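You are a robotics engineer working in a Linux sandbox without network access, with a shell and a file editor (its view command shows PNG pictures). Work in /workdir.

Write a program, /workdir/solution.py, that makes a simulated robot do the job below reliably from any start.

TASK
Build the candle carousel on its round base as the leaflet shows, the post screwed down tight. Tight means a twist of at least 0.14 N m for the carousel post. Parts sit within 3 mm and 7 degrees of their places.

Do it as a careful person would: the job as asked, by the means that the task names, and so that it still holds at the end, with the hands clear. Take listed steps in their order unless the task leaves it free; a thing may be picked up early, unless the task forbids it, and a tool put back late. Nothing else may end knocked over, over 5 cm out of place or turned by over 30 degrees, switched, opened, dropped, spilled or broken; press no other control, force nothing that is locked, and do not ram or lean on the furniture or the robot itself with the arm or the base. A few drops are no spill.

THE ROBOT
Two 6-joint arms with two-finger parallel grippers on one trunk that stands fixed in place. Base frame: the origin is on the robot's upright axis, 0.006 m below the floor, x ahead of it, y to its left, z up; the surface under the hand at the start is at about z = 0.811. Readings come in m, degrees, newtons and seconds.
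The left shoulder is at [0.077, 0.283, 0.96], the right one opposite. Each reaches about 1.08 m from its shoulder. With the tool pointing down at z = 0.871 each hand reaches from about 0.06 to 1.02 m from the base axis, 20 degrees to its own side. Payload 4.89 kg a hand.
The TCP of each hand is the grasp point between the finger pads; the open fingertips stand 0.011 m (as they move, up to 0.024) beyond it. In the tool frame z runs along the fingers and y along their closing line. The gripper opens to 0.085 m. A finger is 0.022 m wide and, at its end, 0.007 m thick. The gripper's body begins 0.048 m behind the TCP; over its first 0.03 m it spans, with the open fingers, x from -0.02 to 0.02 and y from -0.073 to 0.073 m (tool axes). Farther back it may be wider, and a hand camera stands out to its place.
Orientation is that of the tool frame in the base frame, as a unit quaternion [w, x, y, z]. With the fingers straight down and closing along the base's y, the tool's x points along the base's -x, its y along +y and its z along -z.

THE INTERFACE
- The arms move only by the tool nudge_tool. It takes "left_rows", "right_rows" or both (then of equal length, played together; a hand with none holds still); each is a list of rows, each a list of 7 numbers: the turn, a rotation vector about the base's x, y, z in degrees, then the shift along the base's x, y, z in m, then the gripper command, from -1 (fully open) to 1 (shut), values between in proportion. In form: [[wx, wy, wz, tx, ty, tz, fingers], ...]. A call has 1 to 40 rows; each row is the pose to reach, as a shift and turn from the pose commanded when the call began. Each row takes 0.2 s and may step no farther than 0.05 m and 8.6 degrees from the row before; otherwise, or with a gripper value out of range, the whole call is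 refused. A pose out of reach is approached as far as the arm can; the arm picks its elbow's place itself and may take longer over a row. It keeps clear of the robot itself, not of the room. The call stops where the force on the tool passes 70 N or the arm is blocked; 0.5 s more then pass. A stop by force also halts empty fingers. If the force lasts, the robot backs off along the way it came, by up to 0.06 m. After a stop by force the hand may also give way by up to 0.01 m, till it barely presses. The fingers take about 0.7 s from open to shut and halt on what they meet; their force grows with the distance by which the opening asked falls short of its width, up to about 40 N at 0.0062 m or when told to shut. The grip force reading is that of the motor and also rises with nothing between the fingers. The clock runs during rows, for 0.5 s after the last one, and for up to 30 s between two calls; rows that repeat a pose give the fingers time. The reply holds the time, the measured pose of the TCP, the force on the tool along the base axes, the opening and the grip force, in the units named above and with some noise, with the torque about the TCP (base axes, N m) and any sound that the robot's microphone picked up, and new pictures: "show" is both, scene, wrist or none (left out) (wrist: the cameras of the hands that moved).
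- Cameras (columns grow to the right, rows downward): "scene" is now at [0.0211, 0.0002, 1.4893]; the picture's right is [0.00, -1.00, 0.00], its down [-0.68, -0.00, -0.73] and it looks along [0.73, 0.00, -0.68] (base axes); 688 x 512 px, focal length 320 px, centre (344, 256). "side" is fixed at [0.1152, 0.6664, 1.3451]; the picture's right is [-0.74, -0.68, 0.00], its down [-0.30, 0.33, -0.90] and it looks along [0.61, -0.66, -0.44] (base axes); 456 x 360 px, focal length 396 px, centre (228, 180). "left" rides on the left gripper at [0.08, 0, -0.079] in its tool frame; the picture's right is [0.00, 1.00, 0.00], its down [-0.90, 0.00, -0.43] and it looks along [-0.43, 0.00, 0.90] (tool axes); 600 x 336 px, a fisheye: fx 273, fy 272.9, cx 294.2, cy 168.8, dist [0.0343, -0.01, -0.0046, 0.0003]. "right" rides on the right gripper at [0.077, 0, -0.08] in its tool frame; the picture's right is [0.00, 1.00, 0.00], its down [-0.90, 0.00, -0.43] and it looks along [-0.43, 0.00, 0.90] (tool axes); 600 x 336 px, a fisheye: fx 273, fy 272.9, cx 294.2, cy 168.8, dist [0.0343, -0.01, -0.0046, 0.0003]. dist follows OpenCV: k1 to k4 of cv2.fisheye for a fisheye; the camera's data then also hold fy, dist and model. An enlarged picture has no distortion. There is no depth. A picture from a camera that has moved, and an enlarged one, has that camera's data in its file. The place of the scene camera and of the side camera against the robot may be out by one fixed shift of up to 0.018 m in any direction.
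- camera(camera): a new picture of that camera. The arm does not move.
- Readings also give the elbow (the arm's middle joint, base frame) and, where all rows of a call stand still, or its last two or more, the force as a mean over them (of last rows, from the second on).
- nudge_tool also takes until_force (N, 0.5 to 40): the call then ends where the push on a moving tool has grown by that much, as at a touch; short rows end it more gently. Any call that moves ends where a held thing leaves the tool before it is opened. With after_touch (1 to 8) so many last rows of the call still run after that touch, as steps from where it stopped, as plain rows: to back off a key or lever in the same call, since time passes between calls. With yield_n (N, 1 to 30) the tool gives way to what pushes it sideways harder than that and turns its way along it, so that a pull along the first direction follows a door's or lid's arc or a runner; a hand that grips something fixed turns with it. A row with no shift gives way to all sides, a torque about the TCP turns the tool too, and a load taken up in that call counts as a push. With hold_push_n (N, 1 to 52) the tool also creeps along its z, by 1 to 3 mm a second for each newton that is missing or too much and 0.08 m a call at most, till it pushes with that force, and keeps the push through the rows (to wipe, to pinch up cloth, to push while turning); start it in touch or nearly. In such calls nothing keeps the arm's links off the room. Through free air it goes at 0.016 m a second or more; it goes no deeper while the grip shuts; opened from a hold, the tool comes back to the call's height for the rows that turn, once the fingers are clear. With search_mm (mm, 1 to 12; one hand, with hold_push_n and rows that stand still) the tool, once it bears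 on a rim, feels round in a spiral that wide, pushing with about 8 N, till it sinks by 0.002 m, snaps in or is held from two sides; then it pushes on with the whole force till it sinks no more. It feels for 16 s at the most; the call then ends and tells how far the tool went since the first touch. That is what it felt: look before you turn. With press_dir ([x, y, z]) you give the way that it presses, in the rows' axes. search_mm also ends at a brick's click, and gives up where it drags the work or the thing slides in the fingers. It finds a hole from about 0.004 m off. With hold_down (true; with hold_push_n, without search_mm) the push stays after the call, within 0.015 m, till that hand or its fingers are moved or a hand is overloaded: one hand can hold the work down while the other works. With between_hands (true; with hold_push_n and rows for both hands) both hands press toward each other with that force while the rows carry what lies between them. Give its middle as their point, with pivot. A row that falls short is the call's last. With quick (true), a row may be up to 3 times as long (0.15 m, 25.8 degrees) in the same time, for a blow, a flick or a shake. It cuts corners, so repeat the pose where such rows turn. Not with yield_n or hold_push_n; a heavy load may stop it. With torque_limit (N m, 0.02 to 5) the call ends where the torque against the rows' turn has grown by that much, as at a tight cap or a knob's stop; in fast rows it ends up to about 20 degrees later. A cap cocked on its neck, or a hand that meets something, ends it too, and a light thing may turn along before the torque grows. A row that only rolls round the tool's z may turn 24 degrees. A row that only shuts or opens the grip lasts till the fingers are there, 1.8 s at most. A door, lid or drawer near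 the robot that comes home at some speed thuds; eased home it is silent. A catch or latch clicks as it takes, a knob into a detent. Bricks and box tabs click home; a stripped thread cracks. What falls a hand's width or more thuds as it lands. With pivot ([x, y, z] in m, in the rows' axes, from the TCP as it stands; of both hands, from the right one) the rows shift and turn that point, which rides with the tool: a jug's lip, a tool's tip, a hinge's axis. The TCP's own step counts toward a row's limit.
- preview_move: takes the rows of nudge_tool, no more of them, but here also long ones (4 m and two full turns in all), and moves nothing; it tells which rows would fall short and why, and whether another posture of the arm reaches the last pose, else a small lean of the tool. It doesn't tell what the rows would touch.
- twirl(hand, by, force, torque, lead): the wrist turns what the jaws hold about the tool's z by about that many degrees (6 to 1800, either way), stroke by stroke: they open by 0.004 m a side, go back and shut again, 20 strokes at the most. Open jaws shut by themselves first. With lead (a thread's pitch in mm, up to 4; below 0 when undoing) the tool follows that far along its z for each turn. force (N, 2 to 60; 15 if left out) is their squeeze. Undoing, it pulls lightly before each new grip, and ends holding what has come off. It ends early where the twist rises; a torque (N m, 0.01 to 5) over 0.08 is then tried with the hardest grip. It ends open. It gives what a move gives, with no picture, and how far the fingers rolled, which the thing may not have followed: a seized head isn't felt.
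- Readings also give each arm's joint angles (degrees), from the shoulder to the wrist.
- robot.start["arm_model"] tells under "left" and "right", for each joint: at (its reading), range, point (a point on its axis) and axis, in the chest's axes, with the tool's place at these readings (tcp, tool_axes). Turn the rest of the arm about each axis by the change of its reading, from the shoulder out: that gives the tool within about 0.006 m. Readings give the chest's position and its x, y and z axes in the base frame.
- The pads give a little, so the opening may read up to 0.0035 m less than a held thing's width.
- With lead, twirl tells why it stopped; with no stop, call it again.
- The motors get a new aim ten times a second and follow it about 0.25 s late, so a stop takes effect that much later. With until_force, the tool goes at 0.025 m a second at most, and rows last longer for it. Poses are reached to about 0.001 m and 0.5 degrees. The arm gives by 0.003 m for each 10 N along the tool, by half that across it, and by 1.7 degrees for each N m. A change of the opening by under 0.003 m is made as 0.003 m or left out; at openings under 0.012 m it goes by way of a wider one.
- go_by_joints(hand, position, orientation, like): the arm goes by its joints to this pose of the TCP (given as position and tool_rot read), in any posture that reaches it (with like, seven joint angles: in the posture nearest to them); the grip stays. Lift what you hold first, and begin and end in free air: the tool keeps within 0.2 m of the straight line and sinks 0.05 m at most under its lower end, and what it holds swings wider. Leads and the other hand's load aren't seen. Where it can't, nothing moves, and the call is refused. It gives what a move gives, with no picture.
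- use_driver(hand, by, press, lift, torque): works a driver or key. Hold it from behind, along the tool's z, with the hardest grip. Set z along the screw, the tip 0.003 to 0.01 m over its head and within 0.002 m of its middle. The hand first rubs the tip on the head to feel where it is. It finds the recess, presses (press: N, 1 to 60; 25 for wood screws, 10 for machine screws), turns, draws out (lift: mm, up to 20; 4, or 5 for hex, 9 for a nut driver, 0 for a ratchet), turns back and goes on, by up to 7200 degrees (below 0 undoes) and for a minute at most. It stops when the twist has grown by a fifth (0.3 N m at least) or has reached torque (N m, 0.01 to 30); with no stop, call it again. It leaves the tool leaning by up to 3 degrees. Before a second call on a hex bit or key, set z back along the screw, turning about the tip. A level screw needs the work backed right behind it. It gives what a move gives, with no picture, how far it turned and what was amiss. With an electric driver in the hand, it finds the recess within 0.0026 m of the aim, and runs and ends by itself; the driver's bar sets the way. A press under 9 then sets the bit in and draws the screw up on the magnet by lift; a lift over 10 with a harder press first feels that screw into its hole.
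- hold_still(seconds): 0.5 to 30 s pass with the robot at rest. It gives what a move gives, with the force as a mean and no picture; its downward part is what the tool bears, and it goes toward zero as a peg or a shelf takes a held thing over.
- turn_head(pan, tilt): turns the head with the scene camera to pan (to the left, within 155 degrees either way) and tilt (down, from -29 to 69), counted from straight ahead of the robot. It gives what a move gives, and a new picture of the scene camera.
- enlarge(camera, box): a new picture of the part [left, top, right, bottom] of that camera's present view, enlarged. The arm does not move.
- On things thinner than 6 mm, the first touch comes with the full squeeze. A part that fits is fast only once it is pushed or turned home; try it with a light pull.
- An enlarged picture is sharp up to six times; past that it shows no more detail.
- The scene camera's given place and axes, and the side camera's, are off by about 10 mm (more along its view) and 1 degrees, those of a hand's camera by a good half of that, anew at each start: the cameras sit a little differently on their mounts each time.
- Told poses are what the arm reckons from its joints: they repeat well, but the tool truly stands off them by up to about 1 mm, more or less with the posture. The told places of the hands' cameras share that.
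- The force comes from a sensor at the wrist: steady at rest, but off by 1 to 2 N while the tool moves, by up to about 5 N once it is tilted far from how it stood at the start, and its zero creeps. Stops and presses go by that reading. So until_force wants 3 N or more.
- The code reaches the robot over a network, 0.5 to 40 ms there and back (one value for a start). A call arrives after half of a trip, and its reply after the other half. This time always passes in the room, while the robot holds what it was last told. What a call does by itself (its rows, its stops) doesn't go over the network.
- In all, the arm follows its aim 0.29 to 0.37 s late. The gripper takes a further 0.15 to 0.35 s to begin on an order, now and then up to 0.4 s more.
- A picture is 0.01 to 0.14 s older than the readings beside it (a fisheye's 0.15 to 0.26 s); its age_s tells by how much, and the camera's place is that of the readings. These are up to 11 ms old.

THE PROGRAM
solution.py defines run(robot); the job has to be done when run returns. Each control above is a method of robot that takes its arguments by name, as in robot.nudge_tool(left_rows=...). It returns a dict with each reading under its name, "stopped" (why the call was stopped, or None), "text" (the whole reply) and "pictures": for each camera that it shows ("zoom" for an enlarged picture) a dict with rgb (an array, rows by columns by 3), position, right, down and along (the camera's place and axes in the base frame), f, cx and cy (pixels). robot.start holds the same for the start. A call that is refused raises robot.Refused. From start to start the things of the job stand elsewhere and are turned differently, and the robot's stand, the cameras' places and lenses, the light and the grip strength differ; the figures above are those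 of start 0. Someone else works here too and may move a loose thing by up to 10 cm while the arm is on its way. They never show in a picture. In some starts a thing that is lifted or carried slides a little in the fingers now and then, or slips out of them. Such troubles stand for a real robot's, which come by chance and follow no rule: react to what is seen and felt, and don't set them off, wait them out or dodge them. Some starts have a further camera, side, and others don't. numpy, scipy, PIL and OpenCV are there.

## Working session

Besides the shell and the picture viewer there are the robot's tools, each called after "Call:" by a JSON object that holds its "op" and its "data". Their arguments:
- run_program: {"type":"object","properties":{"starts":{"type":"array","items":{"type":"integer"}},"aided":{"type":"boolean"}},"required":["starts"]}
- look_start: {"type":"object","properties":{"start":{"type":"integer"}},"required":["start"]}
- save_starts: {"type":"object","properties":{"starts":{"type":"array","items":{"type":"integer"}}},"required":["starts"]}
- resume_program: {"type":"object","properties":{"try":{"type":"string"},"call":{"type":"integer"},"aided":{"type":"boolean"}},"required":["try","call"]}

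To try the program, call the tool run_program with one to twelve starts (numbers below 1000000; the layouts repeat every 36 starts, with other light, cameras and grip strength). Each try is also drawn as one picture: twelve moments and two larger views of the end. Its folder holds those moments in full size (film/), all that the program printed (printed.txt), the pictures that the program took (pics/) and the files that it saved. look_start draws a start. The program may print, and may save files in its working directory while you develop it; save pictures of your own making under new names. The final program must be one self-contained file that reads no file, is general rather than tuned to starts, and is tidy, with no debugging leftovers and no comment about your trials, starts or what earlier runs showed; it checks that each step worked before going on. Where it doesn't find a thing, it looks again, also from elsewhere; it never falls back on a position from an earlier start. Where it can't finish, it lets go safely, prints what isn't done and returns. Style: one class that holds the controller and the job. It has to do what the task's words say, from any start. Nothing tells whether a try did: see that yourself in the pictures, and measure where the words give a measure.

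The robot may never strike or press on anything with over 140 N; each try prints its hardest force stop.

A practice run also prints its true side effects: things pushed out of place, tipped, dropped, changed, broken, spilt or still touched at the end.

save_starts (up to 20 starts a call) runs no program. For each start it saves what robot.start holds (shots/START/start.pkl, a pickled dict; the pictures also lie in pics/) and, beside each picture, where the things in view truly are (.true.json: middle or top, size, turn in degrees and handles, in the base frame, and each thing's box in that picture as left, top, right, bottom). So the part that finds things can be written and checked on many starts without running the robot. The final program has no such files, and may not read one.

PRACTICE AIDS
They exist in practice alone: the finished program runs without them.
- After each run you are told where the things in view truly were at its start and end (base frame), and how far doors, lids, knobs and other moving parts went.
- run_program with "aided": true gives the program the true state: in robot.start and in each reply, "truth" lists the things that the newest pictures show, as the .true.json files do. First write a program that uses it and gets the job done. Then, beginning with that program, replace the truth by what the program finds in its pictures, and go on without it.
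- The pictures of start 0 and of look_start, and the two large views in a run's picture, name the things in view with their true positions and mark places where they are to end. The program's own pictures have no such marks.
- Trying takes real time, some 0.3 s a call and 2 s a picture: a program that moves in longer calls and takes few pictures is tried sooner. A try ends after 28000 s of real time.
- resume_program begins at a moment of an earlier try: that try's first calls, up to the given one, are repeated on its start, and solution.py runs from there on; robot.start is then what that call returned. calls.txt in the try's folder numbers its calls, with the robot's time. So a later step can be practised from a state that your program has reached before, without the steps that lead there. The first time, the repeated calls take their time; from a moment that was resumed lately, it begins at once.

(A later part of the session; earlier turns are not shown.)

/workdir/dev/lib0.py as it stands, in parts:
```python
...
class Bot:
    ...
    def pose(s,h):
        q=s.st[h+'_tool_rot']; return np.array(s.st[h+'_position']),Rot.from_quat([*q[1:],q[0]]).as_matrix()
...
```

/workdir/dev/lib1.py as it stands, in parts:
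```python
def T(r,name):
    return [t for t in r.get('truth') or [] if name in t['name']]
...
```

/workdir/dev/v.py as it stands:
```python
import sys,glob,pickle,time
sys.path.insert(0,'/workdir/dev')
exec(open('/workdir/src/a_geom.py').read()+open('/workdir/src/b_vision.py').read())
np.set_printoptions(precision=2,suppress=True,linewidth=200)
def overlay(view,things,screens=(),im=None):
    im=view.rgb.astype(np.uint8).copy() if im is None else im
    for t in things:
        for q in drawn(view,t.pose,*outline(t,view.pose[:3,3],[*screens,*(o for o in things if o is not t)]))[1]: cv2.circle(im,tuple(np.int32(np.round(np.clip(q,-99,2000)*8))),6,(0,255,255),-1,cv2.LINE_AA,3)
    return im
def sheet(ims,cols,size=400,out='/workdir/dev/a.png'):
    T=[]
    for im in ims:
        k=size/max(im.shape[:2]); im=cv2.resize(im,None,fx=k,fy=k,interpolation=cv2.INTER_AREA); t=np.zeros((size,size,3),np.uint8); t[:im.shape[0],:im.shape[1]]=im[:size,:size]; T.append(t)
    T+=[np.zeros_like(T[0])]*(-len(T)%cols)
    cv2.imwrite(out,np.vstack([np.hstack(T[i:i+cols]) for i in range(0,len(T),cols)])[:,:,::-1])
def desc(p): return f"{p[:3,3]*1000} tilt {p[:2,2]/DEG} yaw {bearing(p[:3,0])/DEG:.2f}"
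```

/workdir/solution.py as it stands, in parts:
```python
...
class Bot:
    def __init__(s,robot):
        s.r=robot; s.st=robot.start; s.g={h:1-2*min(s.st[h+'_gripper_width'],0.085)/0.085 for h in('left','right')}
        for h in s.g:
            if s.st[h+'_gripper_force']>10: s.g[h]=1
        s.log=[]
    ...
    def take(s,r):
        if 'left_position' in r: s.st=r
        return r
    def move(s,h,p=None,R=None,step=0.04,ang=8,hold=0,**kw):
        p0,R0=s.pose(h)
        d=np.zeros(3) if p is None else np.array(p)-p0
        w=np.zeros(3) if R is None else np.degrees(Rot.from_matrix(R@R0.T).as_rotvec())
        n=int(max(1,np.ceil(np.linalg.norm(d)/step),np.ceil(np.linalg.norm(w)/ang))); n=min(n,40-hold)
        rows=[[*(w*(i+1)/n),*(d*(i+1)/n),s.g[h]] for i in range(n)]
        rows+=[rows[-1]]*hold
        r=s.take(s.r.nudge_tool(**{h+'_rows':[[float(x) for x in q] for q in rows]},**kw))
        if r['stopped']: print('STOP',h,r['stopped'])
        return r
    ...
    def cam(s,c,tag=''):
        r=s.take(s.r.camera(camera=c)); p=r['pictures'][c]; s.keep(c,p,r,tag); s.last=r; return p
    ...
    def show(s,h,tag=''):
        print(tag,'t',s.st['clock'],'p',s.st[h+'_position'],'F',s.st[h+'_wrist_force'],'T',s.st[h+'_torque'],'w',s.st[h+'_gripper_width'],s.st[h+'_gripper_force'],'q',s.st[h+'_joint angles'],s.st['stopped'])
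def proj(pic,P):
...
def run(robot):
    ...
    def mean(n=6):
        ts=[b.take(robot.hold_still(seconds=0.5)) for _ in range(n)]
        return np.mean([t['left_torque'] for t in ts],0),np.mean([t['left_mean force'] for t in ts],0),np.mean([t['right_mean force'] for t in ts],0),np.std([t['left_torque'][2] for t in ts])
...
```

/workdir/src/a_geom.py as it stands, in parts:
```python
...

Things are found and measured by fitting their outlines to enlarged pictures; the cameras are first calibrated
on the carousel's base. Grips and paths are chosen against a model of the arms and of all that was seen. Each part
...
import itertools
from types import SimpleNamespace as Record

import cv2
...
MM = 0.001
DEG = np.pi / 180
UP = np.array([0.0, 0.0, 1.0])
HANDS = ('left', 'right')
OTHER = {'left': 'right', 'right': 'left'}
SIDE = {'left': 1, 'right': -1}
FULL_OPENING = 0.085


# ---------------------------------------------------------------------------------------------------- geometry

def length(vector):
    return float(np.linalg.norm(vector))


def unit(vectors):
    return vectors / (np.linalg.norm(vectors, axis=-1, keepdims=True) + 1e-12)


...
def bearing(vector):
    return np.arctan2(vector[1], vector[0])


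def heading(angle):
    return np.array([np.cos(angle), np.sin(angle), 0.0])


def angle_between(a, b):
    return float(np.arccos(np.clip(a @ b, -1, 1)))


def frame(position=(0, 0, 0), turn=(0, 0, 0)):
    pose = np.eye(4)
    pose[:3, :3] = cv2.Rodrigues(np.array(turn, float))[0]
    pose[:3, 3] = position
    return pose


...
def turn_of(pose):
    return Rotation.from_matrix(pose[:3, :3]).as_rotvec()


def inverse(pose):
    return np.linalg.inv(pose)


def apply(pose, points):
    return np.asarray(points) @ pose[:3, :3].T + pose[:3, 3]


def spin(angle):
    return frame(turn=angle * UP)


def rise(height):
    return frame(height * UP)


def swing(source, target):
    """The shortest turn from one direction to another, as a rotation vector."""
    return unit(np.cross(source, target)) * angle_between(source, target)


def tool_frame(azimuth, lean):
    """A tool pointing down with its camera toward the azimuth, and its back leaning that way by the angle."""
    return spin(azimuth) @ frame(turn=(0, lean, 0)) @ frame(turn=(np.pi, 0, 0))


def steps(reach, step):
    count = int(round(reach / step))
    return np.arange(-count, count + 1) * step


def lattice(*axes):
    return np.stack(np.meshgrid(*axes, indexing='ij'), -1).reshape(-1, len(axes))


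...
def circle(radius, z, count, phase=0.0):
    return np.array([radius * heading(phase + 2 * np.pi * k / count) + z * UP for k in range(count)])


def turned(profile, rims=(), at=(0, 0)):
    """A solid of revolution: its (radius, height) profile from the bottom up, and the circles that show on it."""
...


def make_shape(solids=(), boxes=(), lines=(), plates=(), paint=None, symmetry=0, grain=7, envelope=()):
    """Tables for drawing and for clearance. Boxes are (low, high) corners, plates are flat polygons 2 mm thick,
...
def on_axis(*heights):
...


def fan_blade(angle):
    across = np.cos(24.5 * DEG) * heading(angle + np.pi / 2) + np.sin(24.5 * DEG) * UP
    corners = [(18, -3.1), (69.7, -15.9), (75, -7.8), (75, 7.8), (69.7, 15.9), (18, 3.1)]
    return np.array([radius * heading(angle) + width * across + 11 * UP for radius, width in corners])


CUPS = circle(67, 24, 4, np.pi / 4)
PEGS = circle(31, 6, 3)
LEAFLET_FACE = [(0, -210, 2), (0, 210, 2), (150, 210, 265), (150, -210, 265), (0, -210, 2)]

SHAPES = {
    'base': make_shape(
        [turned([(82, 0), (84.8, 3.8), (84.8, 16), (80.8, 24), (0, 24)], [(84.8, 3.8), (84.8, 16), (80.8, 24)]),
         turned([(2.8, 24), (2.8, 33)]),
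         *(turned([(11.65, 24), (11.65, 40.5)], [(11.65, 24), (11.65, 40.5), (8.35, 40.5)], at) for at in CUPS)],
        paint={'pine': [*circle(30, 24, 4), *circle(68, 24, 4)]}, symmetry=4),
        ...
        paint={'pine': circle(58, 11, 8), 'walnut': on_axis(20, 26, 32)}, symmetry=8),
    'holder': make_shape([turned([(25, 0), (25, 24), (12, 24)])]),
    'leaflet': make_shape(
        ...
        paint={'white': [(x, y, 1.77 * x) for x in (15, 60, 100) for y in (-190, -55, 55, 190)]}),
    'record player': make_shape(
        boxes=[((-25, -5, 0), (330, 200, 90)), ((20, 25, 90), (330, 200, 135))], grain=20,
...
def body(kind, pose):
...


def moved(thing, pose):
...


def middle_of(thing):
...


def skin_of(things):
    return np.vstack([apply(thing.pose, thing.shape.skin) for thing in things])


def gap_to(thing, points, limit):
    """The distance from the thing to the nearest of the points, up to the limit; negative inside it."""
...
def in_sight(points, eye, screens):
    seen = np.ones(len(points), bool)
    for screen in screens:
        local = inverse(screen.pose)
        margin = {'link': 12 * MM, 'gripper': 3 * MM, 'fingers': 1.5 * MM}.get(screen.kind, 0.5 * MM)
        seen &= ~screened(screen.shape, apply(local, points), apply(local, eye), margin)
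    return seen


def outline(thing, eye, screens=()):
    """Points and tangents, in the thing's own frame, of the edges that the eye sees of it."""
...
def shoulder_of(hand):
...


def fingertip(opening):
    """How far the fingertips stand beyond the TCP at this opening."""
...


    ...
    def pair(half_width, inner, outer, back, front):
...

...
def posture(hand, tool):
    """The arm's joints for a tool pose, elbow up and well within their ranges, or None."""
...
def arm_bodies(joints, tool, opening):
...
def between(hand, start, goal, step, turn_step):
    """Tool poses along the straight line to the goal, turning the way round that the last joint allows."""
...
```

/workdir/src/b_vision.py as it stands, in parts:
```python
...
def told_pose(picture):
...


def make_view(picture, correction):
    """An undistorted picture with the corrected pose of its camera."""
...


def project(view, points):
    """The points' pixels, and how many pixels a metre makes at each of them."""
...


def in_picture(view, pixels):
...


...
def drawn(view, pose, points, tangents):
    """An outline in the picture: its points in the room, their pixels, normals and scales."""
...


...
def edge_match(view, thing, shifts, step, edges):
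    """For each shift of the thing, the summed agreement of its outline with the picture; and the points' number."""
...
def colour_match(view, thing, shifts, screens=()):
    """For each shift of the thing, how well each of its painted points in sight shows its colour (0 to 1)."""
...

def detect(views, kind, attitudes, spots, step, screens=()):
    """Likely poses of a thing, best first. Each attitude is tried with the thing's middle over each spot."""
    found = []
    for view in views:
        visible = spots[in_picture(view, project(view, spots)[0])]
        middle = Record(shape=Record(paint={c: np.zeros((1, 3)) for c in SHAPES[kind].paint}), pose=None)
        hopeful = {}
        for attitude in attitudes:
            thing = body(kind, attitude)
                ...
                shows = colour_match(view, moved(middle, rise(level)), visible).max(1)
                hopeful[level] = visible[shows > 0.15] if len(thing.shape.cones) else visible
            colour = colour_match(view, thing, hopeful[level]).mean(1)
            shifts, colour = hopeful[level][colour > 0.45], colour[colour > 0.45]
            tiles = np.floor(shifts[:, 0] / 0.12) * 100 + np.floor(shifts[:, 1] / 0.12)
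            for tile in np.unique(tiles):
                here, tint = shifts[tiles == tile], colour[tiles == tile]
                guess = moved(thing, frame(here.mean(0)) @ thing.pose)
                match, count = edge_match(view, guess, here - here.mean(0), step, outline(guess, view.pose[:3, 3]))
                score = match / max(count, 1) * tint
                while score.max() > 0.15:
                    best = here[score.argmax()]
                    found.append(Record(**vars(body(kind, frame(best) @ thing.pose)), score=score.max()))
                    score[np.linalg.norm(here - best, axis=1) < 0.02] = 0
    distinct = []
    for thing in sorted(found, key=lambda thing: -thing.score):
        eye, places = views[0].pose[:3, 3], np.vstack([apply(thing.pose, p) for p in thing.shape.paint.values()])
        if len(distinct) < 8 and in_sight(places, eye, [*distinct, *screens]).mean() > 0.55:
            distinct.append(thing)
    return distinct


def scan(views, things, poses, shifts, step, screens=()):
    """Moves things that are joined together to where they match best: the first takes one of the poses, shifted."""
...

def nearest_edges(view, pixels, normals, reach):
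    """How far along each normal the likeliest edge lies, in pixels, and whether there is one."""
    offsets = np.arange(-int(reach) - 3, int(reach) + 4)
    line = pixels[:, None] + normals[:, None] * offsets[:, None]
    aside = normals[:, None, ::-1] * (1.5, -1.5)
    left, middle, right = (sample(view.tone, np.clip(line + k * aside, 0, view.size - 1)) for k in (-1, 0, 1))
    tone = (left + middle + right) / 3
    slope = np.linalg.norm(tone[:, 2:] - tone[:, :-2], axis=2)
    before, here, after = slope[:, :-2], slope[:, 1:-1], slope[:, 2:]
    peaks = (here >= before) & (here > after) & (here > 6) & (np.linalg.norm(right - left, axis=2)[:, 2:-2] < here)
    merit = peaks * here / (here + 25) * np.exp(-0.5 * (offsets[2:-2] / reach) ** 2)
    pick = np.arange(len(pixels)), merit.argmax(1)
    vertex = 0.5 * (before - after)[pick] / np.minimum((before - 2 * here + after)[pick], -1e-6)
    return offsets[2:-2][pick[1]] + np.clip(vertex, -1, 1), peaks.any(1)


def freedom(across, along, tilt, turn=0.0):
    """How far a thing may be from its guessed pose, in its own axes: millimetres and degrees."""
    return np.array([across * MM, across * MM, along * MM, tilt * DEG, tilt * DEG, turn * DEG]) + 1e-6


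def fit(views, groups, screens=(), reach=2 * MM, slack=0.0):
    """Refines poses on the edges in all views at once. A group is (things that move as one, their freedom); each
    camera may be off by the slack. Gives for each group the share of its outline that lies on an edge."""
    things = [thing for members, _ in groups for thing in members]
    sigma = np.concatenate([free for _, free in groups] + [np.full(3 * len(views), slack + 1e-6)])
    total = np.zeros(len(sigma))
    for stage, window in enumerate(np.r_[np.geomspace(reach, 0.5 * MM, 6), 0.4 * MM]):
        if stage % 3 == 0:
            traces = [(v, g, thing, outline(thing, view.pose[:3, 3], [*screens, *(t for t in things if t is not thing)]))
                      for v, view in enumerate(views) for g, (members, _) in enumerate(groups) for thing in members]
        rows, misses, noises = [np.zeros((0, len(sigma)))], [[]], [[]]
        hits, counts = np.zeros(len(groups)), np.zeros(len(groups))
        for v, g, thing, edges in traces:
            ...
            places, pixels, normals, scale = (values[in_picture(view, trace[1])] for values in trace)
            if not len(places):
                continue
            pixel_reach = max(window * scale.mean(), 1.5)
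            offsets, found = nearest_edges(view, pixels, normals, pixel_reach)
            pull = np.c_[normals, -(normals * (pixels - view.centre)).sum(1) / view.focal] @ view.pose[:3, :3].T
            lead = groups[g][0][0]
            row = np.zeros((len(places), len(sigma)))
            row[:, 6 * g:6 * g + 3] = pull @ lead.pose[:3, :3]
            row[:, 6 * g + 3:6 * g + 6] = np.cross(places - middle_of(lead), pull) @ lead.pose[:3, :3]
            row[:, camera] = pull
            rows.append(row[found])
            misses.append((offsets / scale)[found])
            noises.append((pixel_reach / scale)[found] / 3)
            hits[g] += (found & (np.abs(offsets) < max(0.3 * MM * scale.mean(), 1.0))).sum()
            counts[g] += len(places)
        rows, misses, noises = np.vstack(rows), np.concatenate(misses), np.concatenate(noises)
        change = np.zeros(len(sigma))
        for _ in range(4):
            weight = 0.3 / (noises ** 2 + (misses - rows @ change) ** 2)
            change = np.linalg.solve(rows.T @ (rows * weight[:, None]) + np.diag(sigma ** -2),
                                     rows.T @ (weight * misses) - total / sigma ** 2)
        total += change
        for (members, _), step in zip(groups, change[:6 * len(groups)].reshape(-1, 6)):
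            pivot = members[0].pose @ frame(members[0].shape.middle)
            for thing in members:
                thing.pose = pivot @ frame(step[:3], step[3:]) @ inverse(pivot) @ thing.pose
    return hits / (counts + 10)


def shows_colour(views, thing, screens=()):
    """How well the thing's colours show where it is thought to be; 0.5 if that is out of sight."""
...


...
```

View /workdir/dev/a.png

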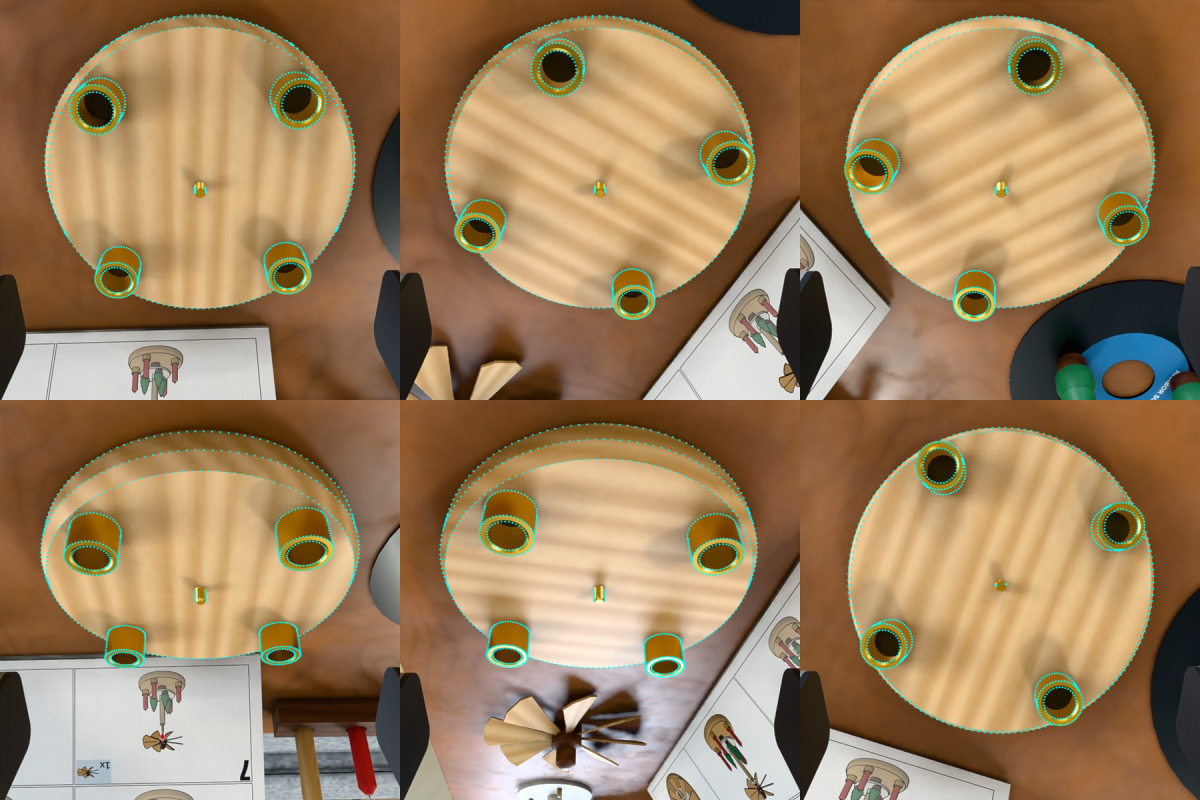

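```bash
cd /workdir && cat > dev/t4.py <<'EOF'
exec(open('/workdir/dev/v.py').read())
L=pickle.load(open('runs/006_start0/log.pkl','rb'))
C={'left':frame(np.array([-0.13,10.33,2.58])*MM,np.array([0.36,0.13,0.68])*DEG),'right':frame(np.array([2.73,-5.39,9.05])*MM,np.array([0.22,0.34,-0.33])*DEG)}
P={'tree':[(0.568,0.252,.813),(0.631,0.194,.813),(0.753,0.296,.811)],'candle':[(0.827,y,.817) for y in(.336,.286,.236,.186)],'sleeve':[(0.827,0.136,.817)],'post':[(0.768,0.422,.811)],'fan':[(0.607,-0.186,.811)],'platform':[(0.614,-0.373,.811)]}
ims=[]; rng=np.random.default_rng(0)
for e in L:
    if e['tag'] in P:
        v=make_view(e['pic'],C[e['cam']]); kind={'fan':'fan wheel'}.get(e['tag'],e['tag'])
        p=min(P[e['tag']],key=lambda p:length(project(v,np.array(p)+SHAPES[kind].middle)[0]-v.size/2))
        b=body(kind,frame(np.array(p)+rng.uniform(-4,4,3)*MM*(1,1,0.4)))
        sc=[body('holder',frame((*p[:2],.811)))] if kind in('candle','sleeve') else []
        t0=time.time(); sym=b.shape.symmetry
        for doubt,step in((8,2),(2,0.7)):
            st=step*MM/b.shape.high[0]*1.5
            scan([v],[b],[b.pose@spin(a) for a in (steps(np.pi/sym if doubt>5 else 3*st,st) if sym else [0])],lattice(steps(doubt,step),steps(doubt,step),steps(2,2))*MM,step*MM,sc)
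        t1=time.time()
        q=fit([v],[([b],freedom(5,5,3,5*bool(sym)))],sc,reach=1.2*MM)
        print(kind,desc(b.pose),q,shows_colour([v],b).round(2),'%.2f'%(t1-t0))
        ims.append(overlay(v,[b],sc))
sheet([ims[i] for i in(0,2,4,7,8,10,13,14,15,16,17,19)],4,320)
EOF
python dev/t4.py
```

```text
tree [567.73 253.01 812.21] tilt [ 0.08 -0.22] yaw 0.00 [0.77] 0.88 0.08
tree [567.74 252.85 811.97] tilt [ 0.08 -0.08] yaw 0.00 [0.89] 0.95 0.06
tree [568.29 252.81 812.05] tilt [-0.39 -0.09] yaw -0.00 [0.9] 0.91 0.06
tree [567.76 252.72 812.37] tilt [-0.07  0.1 ] yaw 0.00 [0.89] 0.92 0.06
candle [825.67 286.91 815.48] tilt [ 1.13 -0.07] yaw 0.00 [0.74] 0.87 0.06
candle [827.76 286.36 815.55] tilt [-0.69 -0.01] yaw -0.00 [0.79] 0.89 0.06
candle [827.3  285.68 815.59] tilt [-0.35  0.22] yaw 0.00 [0.81] 0.82 0.06
sleeve [825.28 137.61 816.88] tilt [ 0.34 -0.26] yaw 0.00 [0.89] 0.46 0.06
sleeve [825.09 136.78 817.41] tilt [ 0.4  -0.06] yaw 0.00 [0.89] 0.68 0.06
sleeve [827.25 136.46 815.95] tilt [ 0.05 -0.06] yaw 0.00 [0.86] 0.59 0.06
post [767.77 422.22 809.97] tilt [0.04 0.05] yaw 0.00 [0.86] 0.56 0.05
post [768.22 422.86 809.33] tilt [0.29 0.04] yaw -0.00 [0.89] 0.84 0.05
post [769.36 421.62 806.72] tilt [ 1.55 -0.5 ] yaw 0.01 [0.8] 0.64 0.05
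fan wheel [ 606.71 -186.37  810.33] tilt [ 0.96 -0.02] yaw -2.88 [0.63] 0.9 0.09
fan wheel [ 606.55 -186.39  810.88] tilt [0.47 0.01] yaw -2.76 [0.58] 0.85 0.09
fan wheel [ 607.65 -186.93  809.99] tilt [0.09 0.61] yaw -2.47 [0.5] 0.61 0.09
fan wheel [ 607.6  -186.27  810.34] tilt [-0.09  0.2 ] yaw -3.00 [0.57] 0.84 0.10
platform [ 613.78 -373.48  810.66] tilt [-0.07 -0.03] yaw -35.30 [0.91] 0.92 0.12
platform [ 613.78 -373.71  810.68] tilt [-0.06  0.04] yaw -35.33 [0.86] 0.94 0.12
platform [ 613.93 -373.57  810.44] tilt [-0.01  0.05] yaw -35.31 [0.87] 0.94 0.12
platform [ 613.58 -373.74  810.6 ] tilt [-0.12  0.06] yaw -35.16 [0.86] 0.93 0.12
```

View /workdir/dev/a.png

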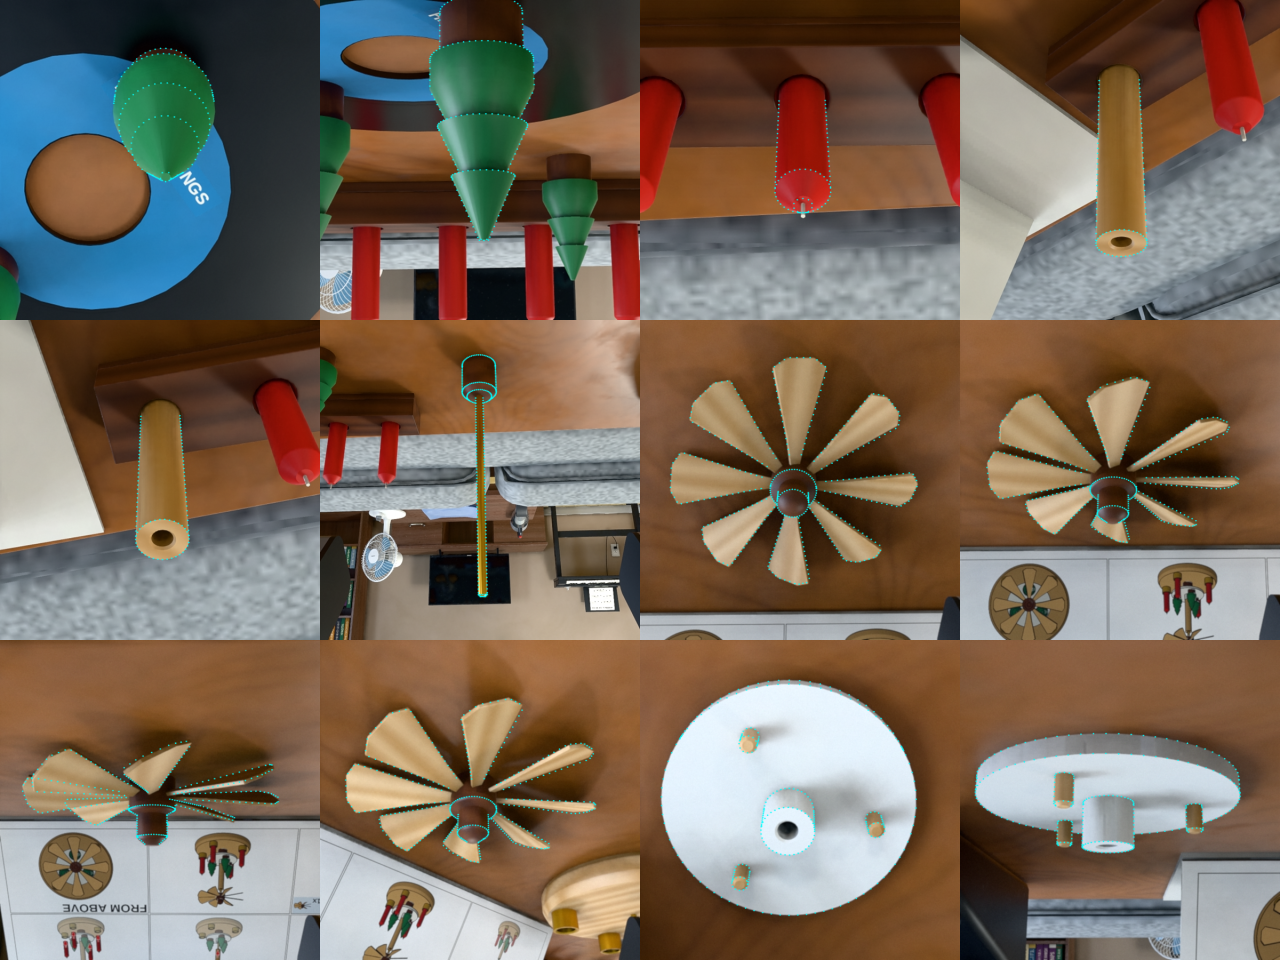

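```bash
cd /workdir && cat > dev/t5.py <<'EOF'
exec(open('/workdir/dev/v.py').read())
L=pickle.load(open('runs/006_start0/log.pkl','rb'))
C=frame(np.array([2.73,-5.39,9.05])*MM,np.array([0.22,0.34,-0.33])*DEG)
V=[make_view(e['pic'],C) for e in L if e['tag']=='fan']
H=[make_view(e['pic'],C) for e in L if e['tag']=='fanhub']
b=body('fan wheel',frame((0.607,-0.1864,0.8105))@spin(-2.8*DEG))
print(fit(V+H,[([b],freedom(5,5,3,5))],reach=1.2*MM),desc(b.pose))
ims=[cv2.resize(v.rgb.astype(np.uint8),None,fx=3,fy=3,interpolation=cv2.INTER_CUBIC) for v in V+H]
for v,im in zip(V+H,ims):
    for q in drawn(v,b.pose,*outline(b,v.pose[:3,3]))[1]: cv2.circle(im,tuple(np.int32(np.round((q*3+1)*8))),12,(0,255,255),-1,cv2.LINE_AA,3)
sheet([ims[0][200:1000,700:1500],ims[0][800:1600,200:1000],ims[1][400:1400,800:1800],ims[6]],2,600)
EOF
python dev/t5.py
```

```text
[0.55] [ 606.96 -186.53  810.48] tilt [0.49 0.18] yaw -2.84
```

View /workdir/dev/a.png

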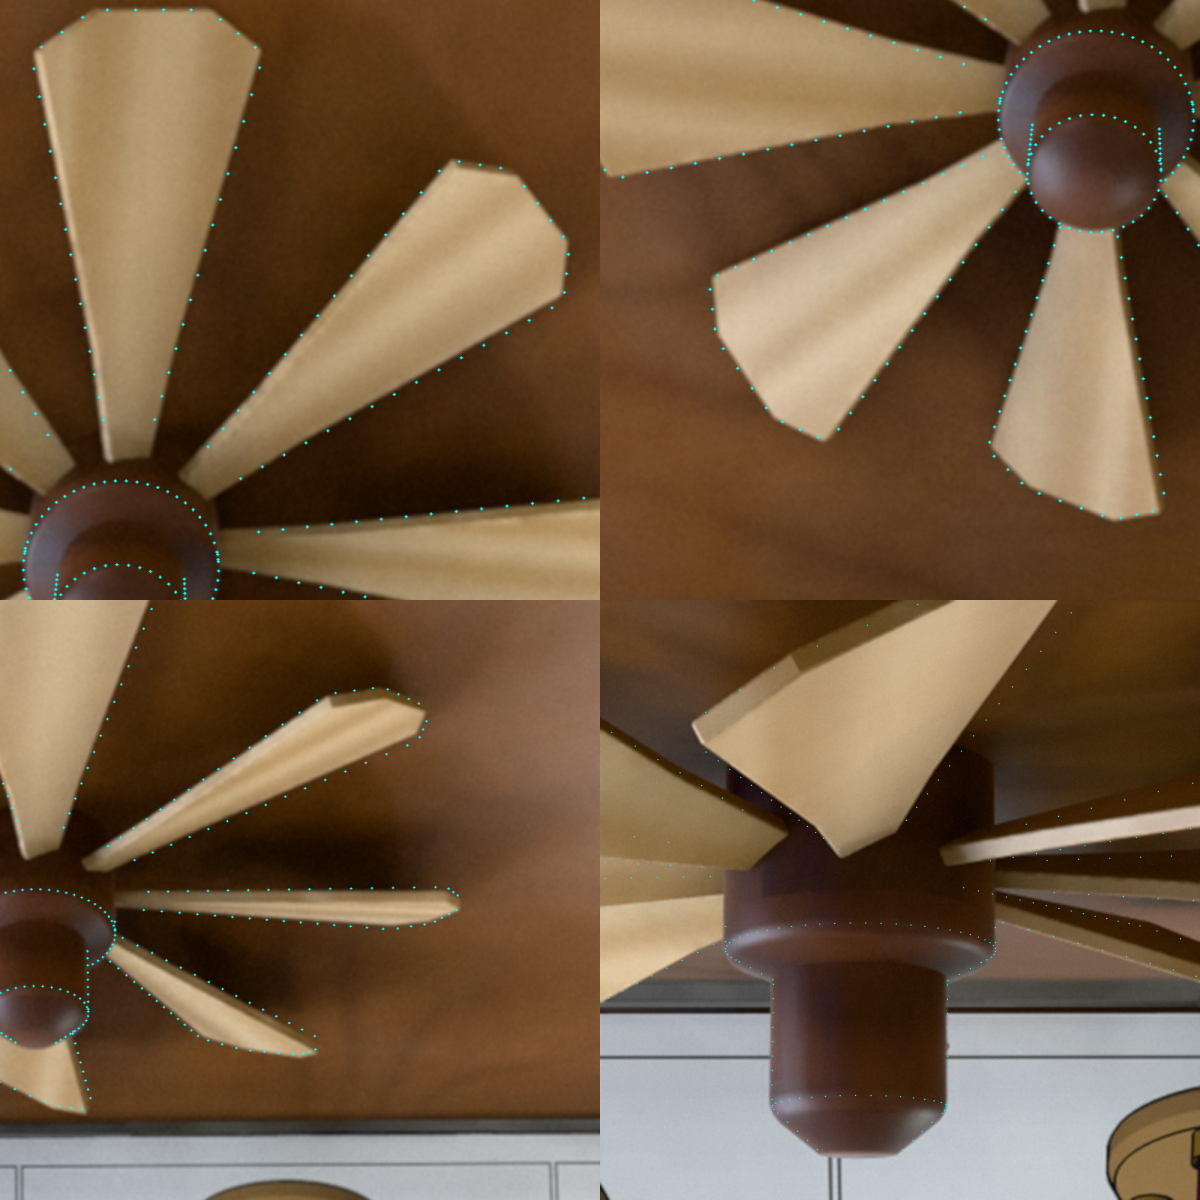

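```bash
cd /workdir && cat > dev/t6.py <<'EOF'
exec(open('/workdir/dev/v.py').read())
L=pickle.load(open('runs/006_start0/log.pkl','rb'))
C=frame(np.array([2.73,-5.39,9.05])*MM,np.array([0.22,0.34,-0.33])*DEG)
V=[make_view(e['pic'],C) for e in L if e['tag']=='fan']
def pts(x,v,i):
    pitch,zc,w0,r1,w1,r2,w2,th=x[:8]
    pose=frame(np.array([0.607,-0.1864,0.8106])+np.r_[x[9+2*i:11+2*i],0]*MM)@spin(x[8]*DEG)
    eye=apply(inverse(pose),v.pose[:3,3]); P=[];T=[]
    for k in range(8):
        an=k*np.pi/4; ac=np.cos(pitch*DEG)*heading(an+np.pi/2)+np.sin(pitch*DEG)*UP
        c=np.array([r*heading(an)+w*ac+zc*UP for r,w in[(18,-w0),(r1,-w1),(r2,-w2),(r2,w2),(r1,w1),(18,w0)]])*MM
        face=unit(np.cross(c[1]-c[0],c[2]-c[1]))
        for (a,b),n in zip(itertools.pairwise(c),(14,3,4,3,14)):
            for t in (np.arange(n)+.5)/n:
                m=a+t*(b-a); al=unit(b-a); ray=eye-m
                P.append(m-np.sign((face@ray)*(np.cross(al,face)@ray))*face*th/2*MM); T.append(al)
    return drawn(v,pose,np.array(P),np.array(T))
x=np.array([29,11,3.1,69.7,16,75,8,1.6,-2.8]+[0]*8,float)
for reach in(4,3,3,2,2,1.5,1.5):
    tg=[]
    for i,v in enumerate(V):
        _,px,n,s=pts(x,v,i); o,f=nearest_edges(v,px,n,reach); tg.append((px+n*o[:,None],n,f))
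    def res(x): return np.concatenate([((pts(x,v,i)[1]-t)*n).sum(1)[f] for i,(v,(t,n,f)) in enumerate(zip(V,tg))])
    r=least_squares(res,x,loss='cauchy',f_scale=reach/4); x=r.x; print(x,np.median(np.abs(r.fun)),len(r.fun))
EOF
python dev/t6.py
```

```text
[27.67 10.44  3.34 69.98 15.87 74.94  7.94  1.99 -2.77 -0.07 -0.06  0.46 -0.24  0.81 -0.34  0.61  0.21] 0.3010295115826536 1127
[27.72 10.4   3.33 69.97 15.9  74.95  7.96  2.   -2.78 -0.06 -0.05  0.48 -0.24  0.84 -0.31  0.62  0.23] 0.24060140276466307 1125
[27.73 10.38  3.33 69.98 15.91 74.96  7.97  2.   -2.78 -0.05 -0.05  0.51 -0.24  0.9  -0.31  0.64  0.25] 0.23427994885893183 1126
[27.78 10.39  3.29 69.96 15.95 74.96  7.97  2.   -2.79 -0.05 -0.03  0.47 -0.23  0.84 -0.28  0.61  0.23] 0.21598576478046838 1116
[27.79 10.4   3.29 69.96 15.95 74.95  7.96  2.01 -2.79 -0.06 -0.03  0.46 -0.23  0.8  -0.27  0.6   0.21] 0.20346199673508852 1117
[27.8  10.39  3.27 69.96 15.98 74.96  7.97  2.   -2.79 -0.05 -0.02  0.47 -0.22  0.86 -0.27  0.6   0.23] 0.18593113391652627 1086
[27.79 10.38  3.27 69.96 15.98 74.96  7.97  2.   -2.78 -0.05 -0.02  0.47 -0.22  0.87 -0.27  0.61  0.23] 0.18419783543690518 1088
```

```bash
cd /workdir && python - <<'EOF'
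import re
p='src/a_geom.py'; s=open(p).read()
s=s.replace("24.5 * DEG","27.8 * DEG").replace("[(18, -3.1), (69.7, -15.9), (75, -7.8), (75, 7.8), (69.7, 15.9), (18, 3.1)]","[(18, -3.3), (70, -16), (75, -8), (75, 8), (70, 16), (18, 3.3)]").replace("width * across + 11 * UP","width * across + 10 * UP")
s=s.replace("""    'holder': make_shape([turned([(25, 0), (25, 24), (12, 24)])]),""","""    'holder': make_shape(envelope=[turned([(25, 0), (25, 24), (12, 24)])]),""")
s=s.replace("""    seen = np.ones(len(points), bool)
    for screen in screens:
        local = inverse(screen.pose)
""","""    seen = np.ones(len(points), bool)
    rays = unit(points - eye)
    for screen in screens:
        offset, size = middle_of(screen) - eye, length(screen.shape.high - screen.shape.middle) + 12 * MM
        if (rays @ offset).max(initial=0) ** 2 < offset @ offset - size ** 2:
            continue
        local = inverse(screen.pose)
""")
s=s.replace('''def skin_of(things):''','''def tilt_of(thing):
    return angle_between(thing.pose[:3, 2], UP)


def displaced(thing, shift, turn):
    """The thing's pose after a shift in the room's axes and a turn about its middle in its own axes."""
    middle = frame(thing.shape.middle)
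    return frame(shift) @ thing.pose @ middle @ frame(turn=turn) @ inverse(middle)


def holder_of(thing):
    """The piece of the candle block round a standing candle or sleeve, as a list."""
    racked = thing.kind in RACKED and tilt_of(thing) < 20 * DEG
    return [body('holder', frame(thing.pose[:3, 3] - RACK_FLOOR * UP))] if racked else []


def skin_of(things):''')
s=s.replace("return np.vstack([apply(thing.pose, thing.shape.skin) for thing in things])","return np.vstack([np.zeros((0, 3)), *(apply(thing.pose, thing.shape.skin) for thing in things)])")
s=s.replace("PEGS = circle(31, 6, 3)\n","PEGS = circle(31, 6, 3)\nRACKED, RACK_FLOOR = ('candle', 'sleeve'), 6 * MM\n")
s=s.replace("from types import SimpleNamespace as Record\n","")
s=s.replace('''FULL_OPENING = 0.085
''','''FULL_OPENING = 0.085


class Record:
    """Named values."""

    def __init__(self, **values):
        vars(self).update(values)
''')
open(p,'w').write(s)

p='src/b_vision.py'; s=open(p).read()
s=s.replace("""                match, count = edge_match(view, guess, here - here.mean(0), step, outline(guess, view.pose[:3, 3]))
""","""                edges = outline(guess, view.pose[:3, 3], holder_of(guess))
                match, count = edge_match(view, guess, here - here.mean(0), step, edges)
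""")
a=s.index("    distinct = []"); b=s.index("def nearest_edges")
s=s[:a]+'''    return sorted(found, key=lambda thing: -thing.score)


def scan(views, things, poses, shifts, step, screens):
    """Moves things that are joined together to where they match best: the first takes one of the poses, shifted."""
    def moved_along(pose):
        return [moved(thing, pose @ inverse(things[0].pose) @ thing.pose) for thing in things]

    best, best_pose = -np.inf, None
    for pose in poses:
        group, total, count, tints = moved_along(pose), np.zeros(len(shifts)), 30, [np.ones((len(shifts), 1))]
        for view, thing in itertools.product(views, group):
            others = [*screens, *(other for other in group if other is not thing)]
            points, tangents = outline(thing, view.pose[:3, 3], others)
            shown = in_picture(view, project(view, apply(thing.pose, points))[0])
            match, number = edge_match(view, thing, shifts, step, (points[shown], tangents[shown]))
            total, count = total + match, count + number
            tints.append(colour_match(view, thing, shifts, others))
        score = total / count * (0.4 + np.hstack(tints).mean(1))
        if score.max() > best:
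            best, best_pose = score.max(), frame(shifts[score.argmax()]) @ pose
    for thing, result in zip(things, moved_along(best_pose)):
        thing.pose = result.pose


def search(views, things, free, screens):
    """Scans the whole freedom of joined things, from coarse to fine."""
    lever = 0.8 * (things[0].shape.high - things[0].shape.middle).max()
    step = min(max(free[:3].max(), lever * free[3]) / 3.5, 5 * MM)
    while step > 0.6 * MM:
        spacing = np.repeat([step, step / lever], 3)
        axes = [steps(*pair) for pair in zip(free, spacing)]
        poses = [displaced(things[0], (0, 0, 0), turn) for turn in lattice(*axes[3:])]
        scan(views, things, poses, lattice(*axes[:3]), step, screens)
        free, step = np.minimum(free, spacing * np.repeat([1.3, 1.0], 3)), step / 2.2


'''+s[b:]
s=s.replace('def detect(views, kind, attitudes, spots, step, screens=()):','def detect(views, kind, attitudes, spots, step):')
s=s.replace('''def freedom(across, along, tilt, turn=0.0):
    """How far a thing may be from its guessed pose, in its own axes: millimetres and degrees."""
    return np.array([across * MM, across * MM, along * MM,''','''def freedom(sideways, upward, tilt, turn=0.0):
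    """How far a thing may be from its guessed pose, in millimetres and degrees."""
    return np.array([sideways * MM, sideways * MM, upward * MM,''')
s=s.replace("row[:, 6 * g:6 * g + 3] = pull @ lead.pose[:3, :3]","row[:, 6 * g:6 * g + 3] = pull")
s=s.replace('''            pivot = members[0].pose @ frame(members[0].shape.middle)
            for thing in members:
                thing.pose = pivot @ frame(step[:3], step[3:]) @ inverse(pivot) @ thing.pose
''','''            motion = displaced(members[0], step[:3], step[3:]) @ inverse(members[0].pose)
            for thing in members:
                thing.pose = motion @ thing.pose
''')
s=s.replace("def fit(views, groups, screens=(), reach=2 * MM, slack=0.0):","def fit(views, groups, screens, reach=1.5 * MM, slack=2 * MM):")
s=s.replace('''their freedom); each
    camera may be off by the slack. Gives for each group the share of its outline that lies on an edge."""''','''their freedom); all
    cameras but the first may be off by the slack. Gives for each group the share of its outline that is met."""''')
s=s.replace("[np.full(3 * len(views), slack + 1e-6)]","[np.full(3, 1e-6), np.full(3 * len(views) - 3, slack)]")
open(p,'w').write(s)
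EOF
cat > src/c_job.py <<'EOF'
# ----------------------------------------------------------------------------------------------------- the job

def handle(width, floor, grips, at=(0, 0, 0), spare=13):
    """A round place to grip, in millimetres and degrees: its width, the height that the fingertips stay above,
    and the grips, best first, as (lean of the tool against the axis, depth of the axis within the pads)."""
    frames = []
    for lean, depth in grips:
        height = floor + depth * np.cos(lean * DEG) + 11 * abs(np.sin(lean * DEG))
        frames.append(rise(height * MM) @ tool_frame(0, lean * DEG) @ rise(depth * MM - fingertip(width * MM)))
    return Record(width=width * MM, opening=(width + spare) * MM, at=frame(np.multiply(at, MM)), grips=frames)


def assembly_step(carrier, seats, entry, grip):
    """What carries a part, its seats on that, and how far above a seat it first meets it, in millimetres."""
    return Record(carrier=carrier, seats=[frame(np.multiply(seat, MM)) for seat in seats], entry=entry * MM,
                  handle=grip)


LEAFLET = {
    'post': assembly_step('base', on_axis(27), 7, handle(6, 150, [(0, 18), (20, 14)], spare=24)),
    'platform': assembly_step('base', on_axis(54), 155, handle(18, 7.5, [(38, 11), (45, 11), (-45, 11)])),
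    'tree': assembly_step('platform', PEGS, 10, handle(26.8, 5, [(18, 9), (30, 9), (5, 11), (45, 9), (-40, 9),
                                                                 (-55, 7), (-70, 6), (-82, 7)])),
    'sleeve': assembly_step('base', on_axis(76), 133, handle(16.9, 74, [(10, 14), (25, 12), (40, 10), (-72, 4),
                                                                        (-85, 5.5)])),
    'candle': assembly_step('base', CUPS, 16.5, handle(15.8, 46, [(15, 12), (28, 11), (0, 12), (42, 9), (-72, 3.5),
                                                                  (-85, 5)])),
    'fan wheel': assembly_step('base', on_axis(191), 18, handle(17.8, 23.2, [(0, 7), (15, 6)], spare=20)),
}
FOOT = handle(27.8, 4, [(40, 11), (47, 11)])
CUP_HANDLES = [handle(23.3, 2.5, [(-25, 9), (25, 9), (-40, 9), (40, 9)], at) for at in CUPS]

# How things rest: on their sides as (tilt in degrees, height of their origin in millimetres).
LYING = {'tree': [(102, 17.5), (89, 13.4), (75, 10.5)], 'candle': [(90, 7.9)], 'sleeve': [(90, 8.45)],
         'post': [(90, 13.9), (94, 15.7)]}
FURNITURE = ('leaflet', 'record player', 'phone')
SEARCH_STEP = {'base': 4, 'fan wheel': 3, 'platform': 3.5, 'tree': 2, 'candle': 2, 'sleeve': 2, 'post': 2}
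TABLE_HEIGHT, TABLE_NEAR, TABLE_FAR = 0.81, np.array([0.40, -0.62]), np.array([1.04, 0.72])
AROUND = np.arange(0, 360, 15) * DEG
STAND_OFF = 0.08
THREAD_PITCH_MM, THREAD_DEGREES = 1.0, 1040
TWIST_AIM, TWIST_ENOUGH = 0.28, 0.21
ATTEMPTS = 5


class Trouble(Exception):
    """A step did not work out."""


class CarouselBuilder:
    def __init__(self, robot):
        self.robot, self.readings, self.lenses = robot, robot.start, robot.start['pictures']
        self.mount = {hand: inverse(self.tool(hand)) @ told_pose(self.lenses[hand]) for hand in HANDS}
        self.correction = {camera: np.eye(4) for camera in (*HANDS, 'scene')}
        self.opening = dict.fromkeys(HANDS, FULL_OPENING)
        self.load = dict.fromkeys(HANDS)
        self.engaged = set()
        self.table = TABLE_HEIGHT
        self.furniture, self.loose, self.built = [], [], []

    # ------------------------------------------------------------------------------------------ what is known

    def tool(self, hand):
        w, x, y, z = self.readings[f'{hand}_tool_rot']
        return frame(self.readings[f'{hand}_position'], Rotation.from_quat([x, y, z, w]).as_rotvec())

    def width(self, hand):
        return float(np.clip(self.readings[f'{hand}_gripper_width'], 0, FULL_OPENING))

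    def eye(self, camera, tool=None):
        if camera == 'scene':
            return told_pose(self.lenses[camera]) @ self.correction[camera]
        return (self.tool(camera) if tool is None else tool) @ self.mount[camera] @ self.correction[camera]

    def arm(self, hand, tool=None):
        tool = self.tool(hand) if tool is None else tool
        return arm_bodies(posture(hand, tool), tool, self.width(hand))

    def parts(self, without=()):
        return [thing for thing in (*self.built, *self.loose) if thing not in without]

    def obstacles(self, without=(), more=()):
        return skin_of([*self.furniture, *self.parts(without), *more])

    def screens(self, without):
        holders = [thing for thing in self.furniture if thing.kind == 'holder']
        return [*self.parts(without), *holders, *self.arm('left'), *self.arm('right')]

    def piece(self, kind):
        return next(thing for thing in self.built if thing.kind == kind)

    def fixed_to(self, kind):
        """A piece of the carousel, and what cannot move against it."""
        return [thing for thing in self.built if thing.kind == kind or (kind, thing.kind) == ('base', 'post')]

    def follow(self, measured):
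        """Brings the other pieces of the carousel along with one that was just measured."""
        if measured.kind != 'base':
            seat = measured.carrier.pose @ measured.seat
            self.built[0].pose = frame(measured.pose[:3, 3] - seat[:3, 3]) @ self.built[0].pose
            measured.turn = bearing((inverse(seat) @ measured.pose)[:3, 0])
        for thing in self.built[1:]:
            if thing is not measured:
                thing.pose = thing.carrier.pose @ thing.seat @ spin(thing.turn)

    # ------------------------------------------------------------------------------------------------- moving

    def call(self, control, **arguments):
        try:
            reply = getattr(self.robot, control)(**arguments)
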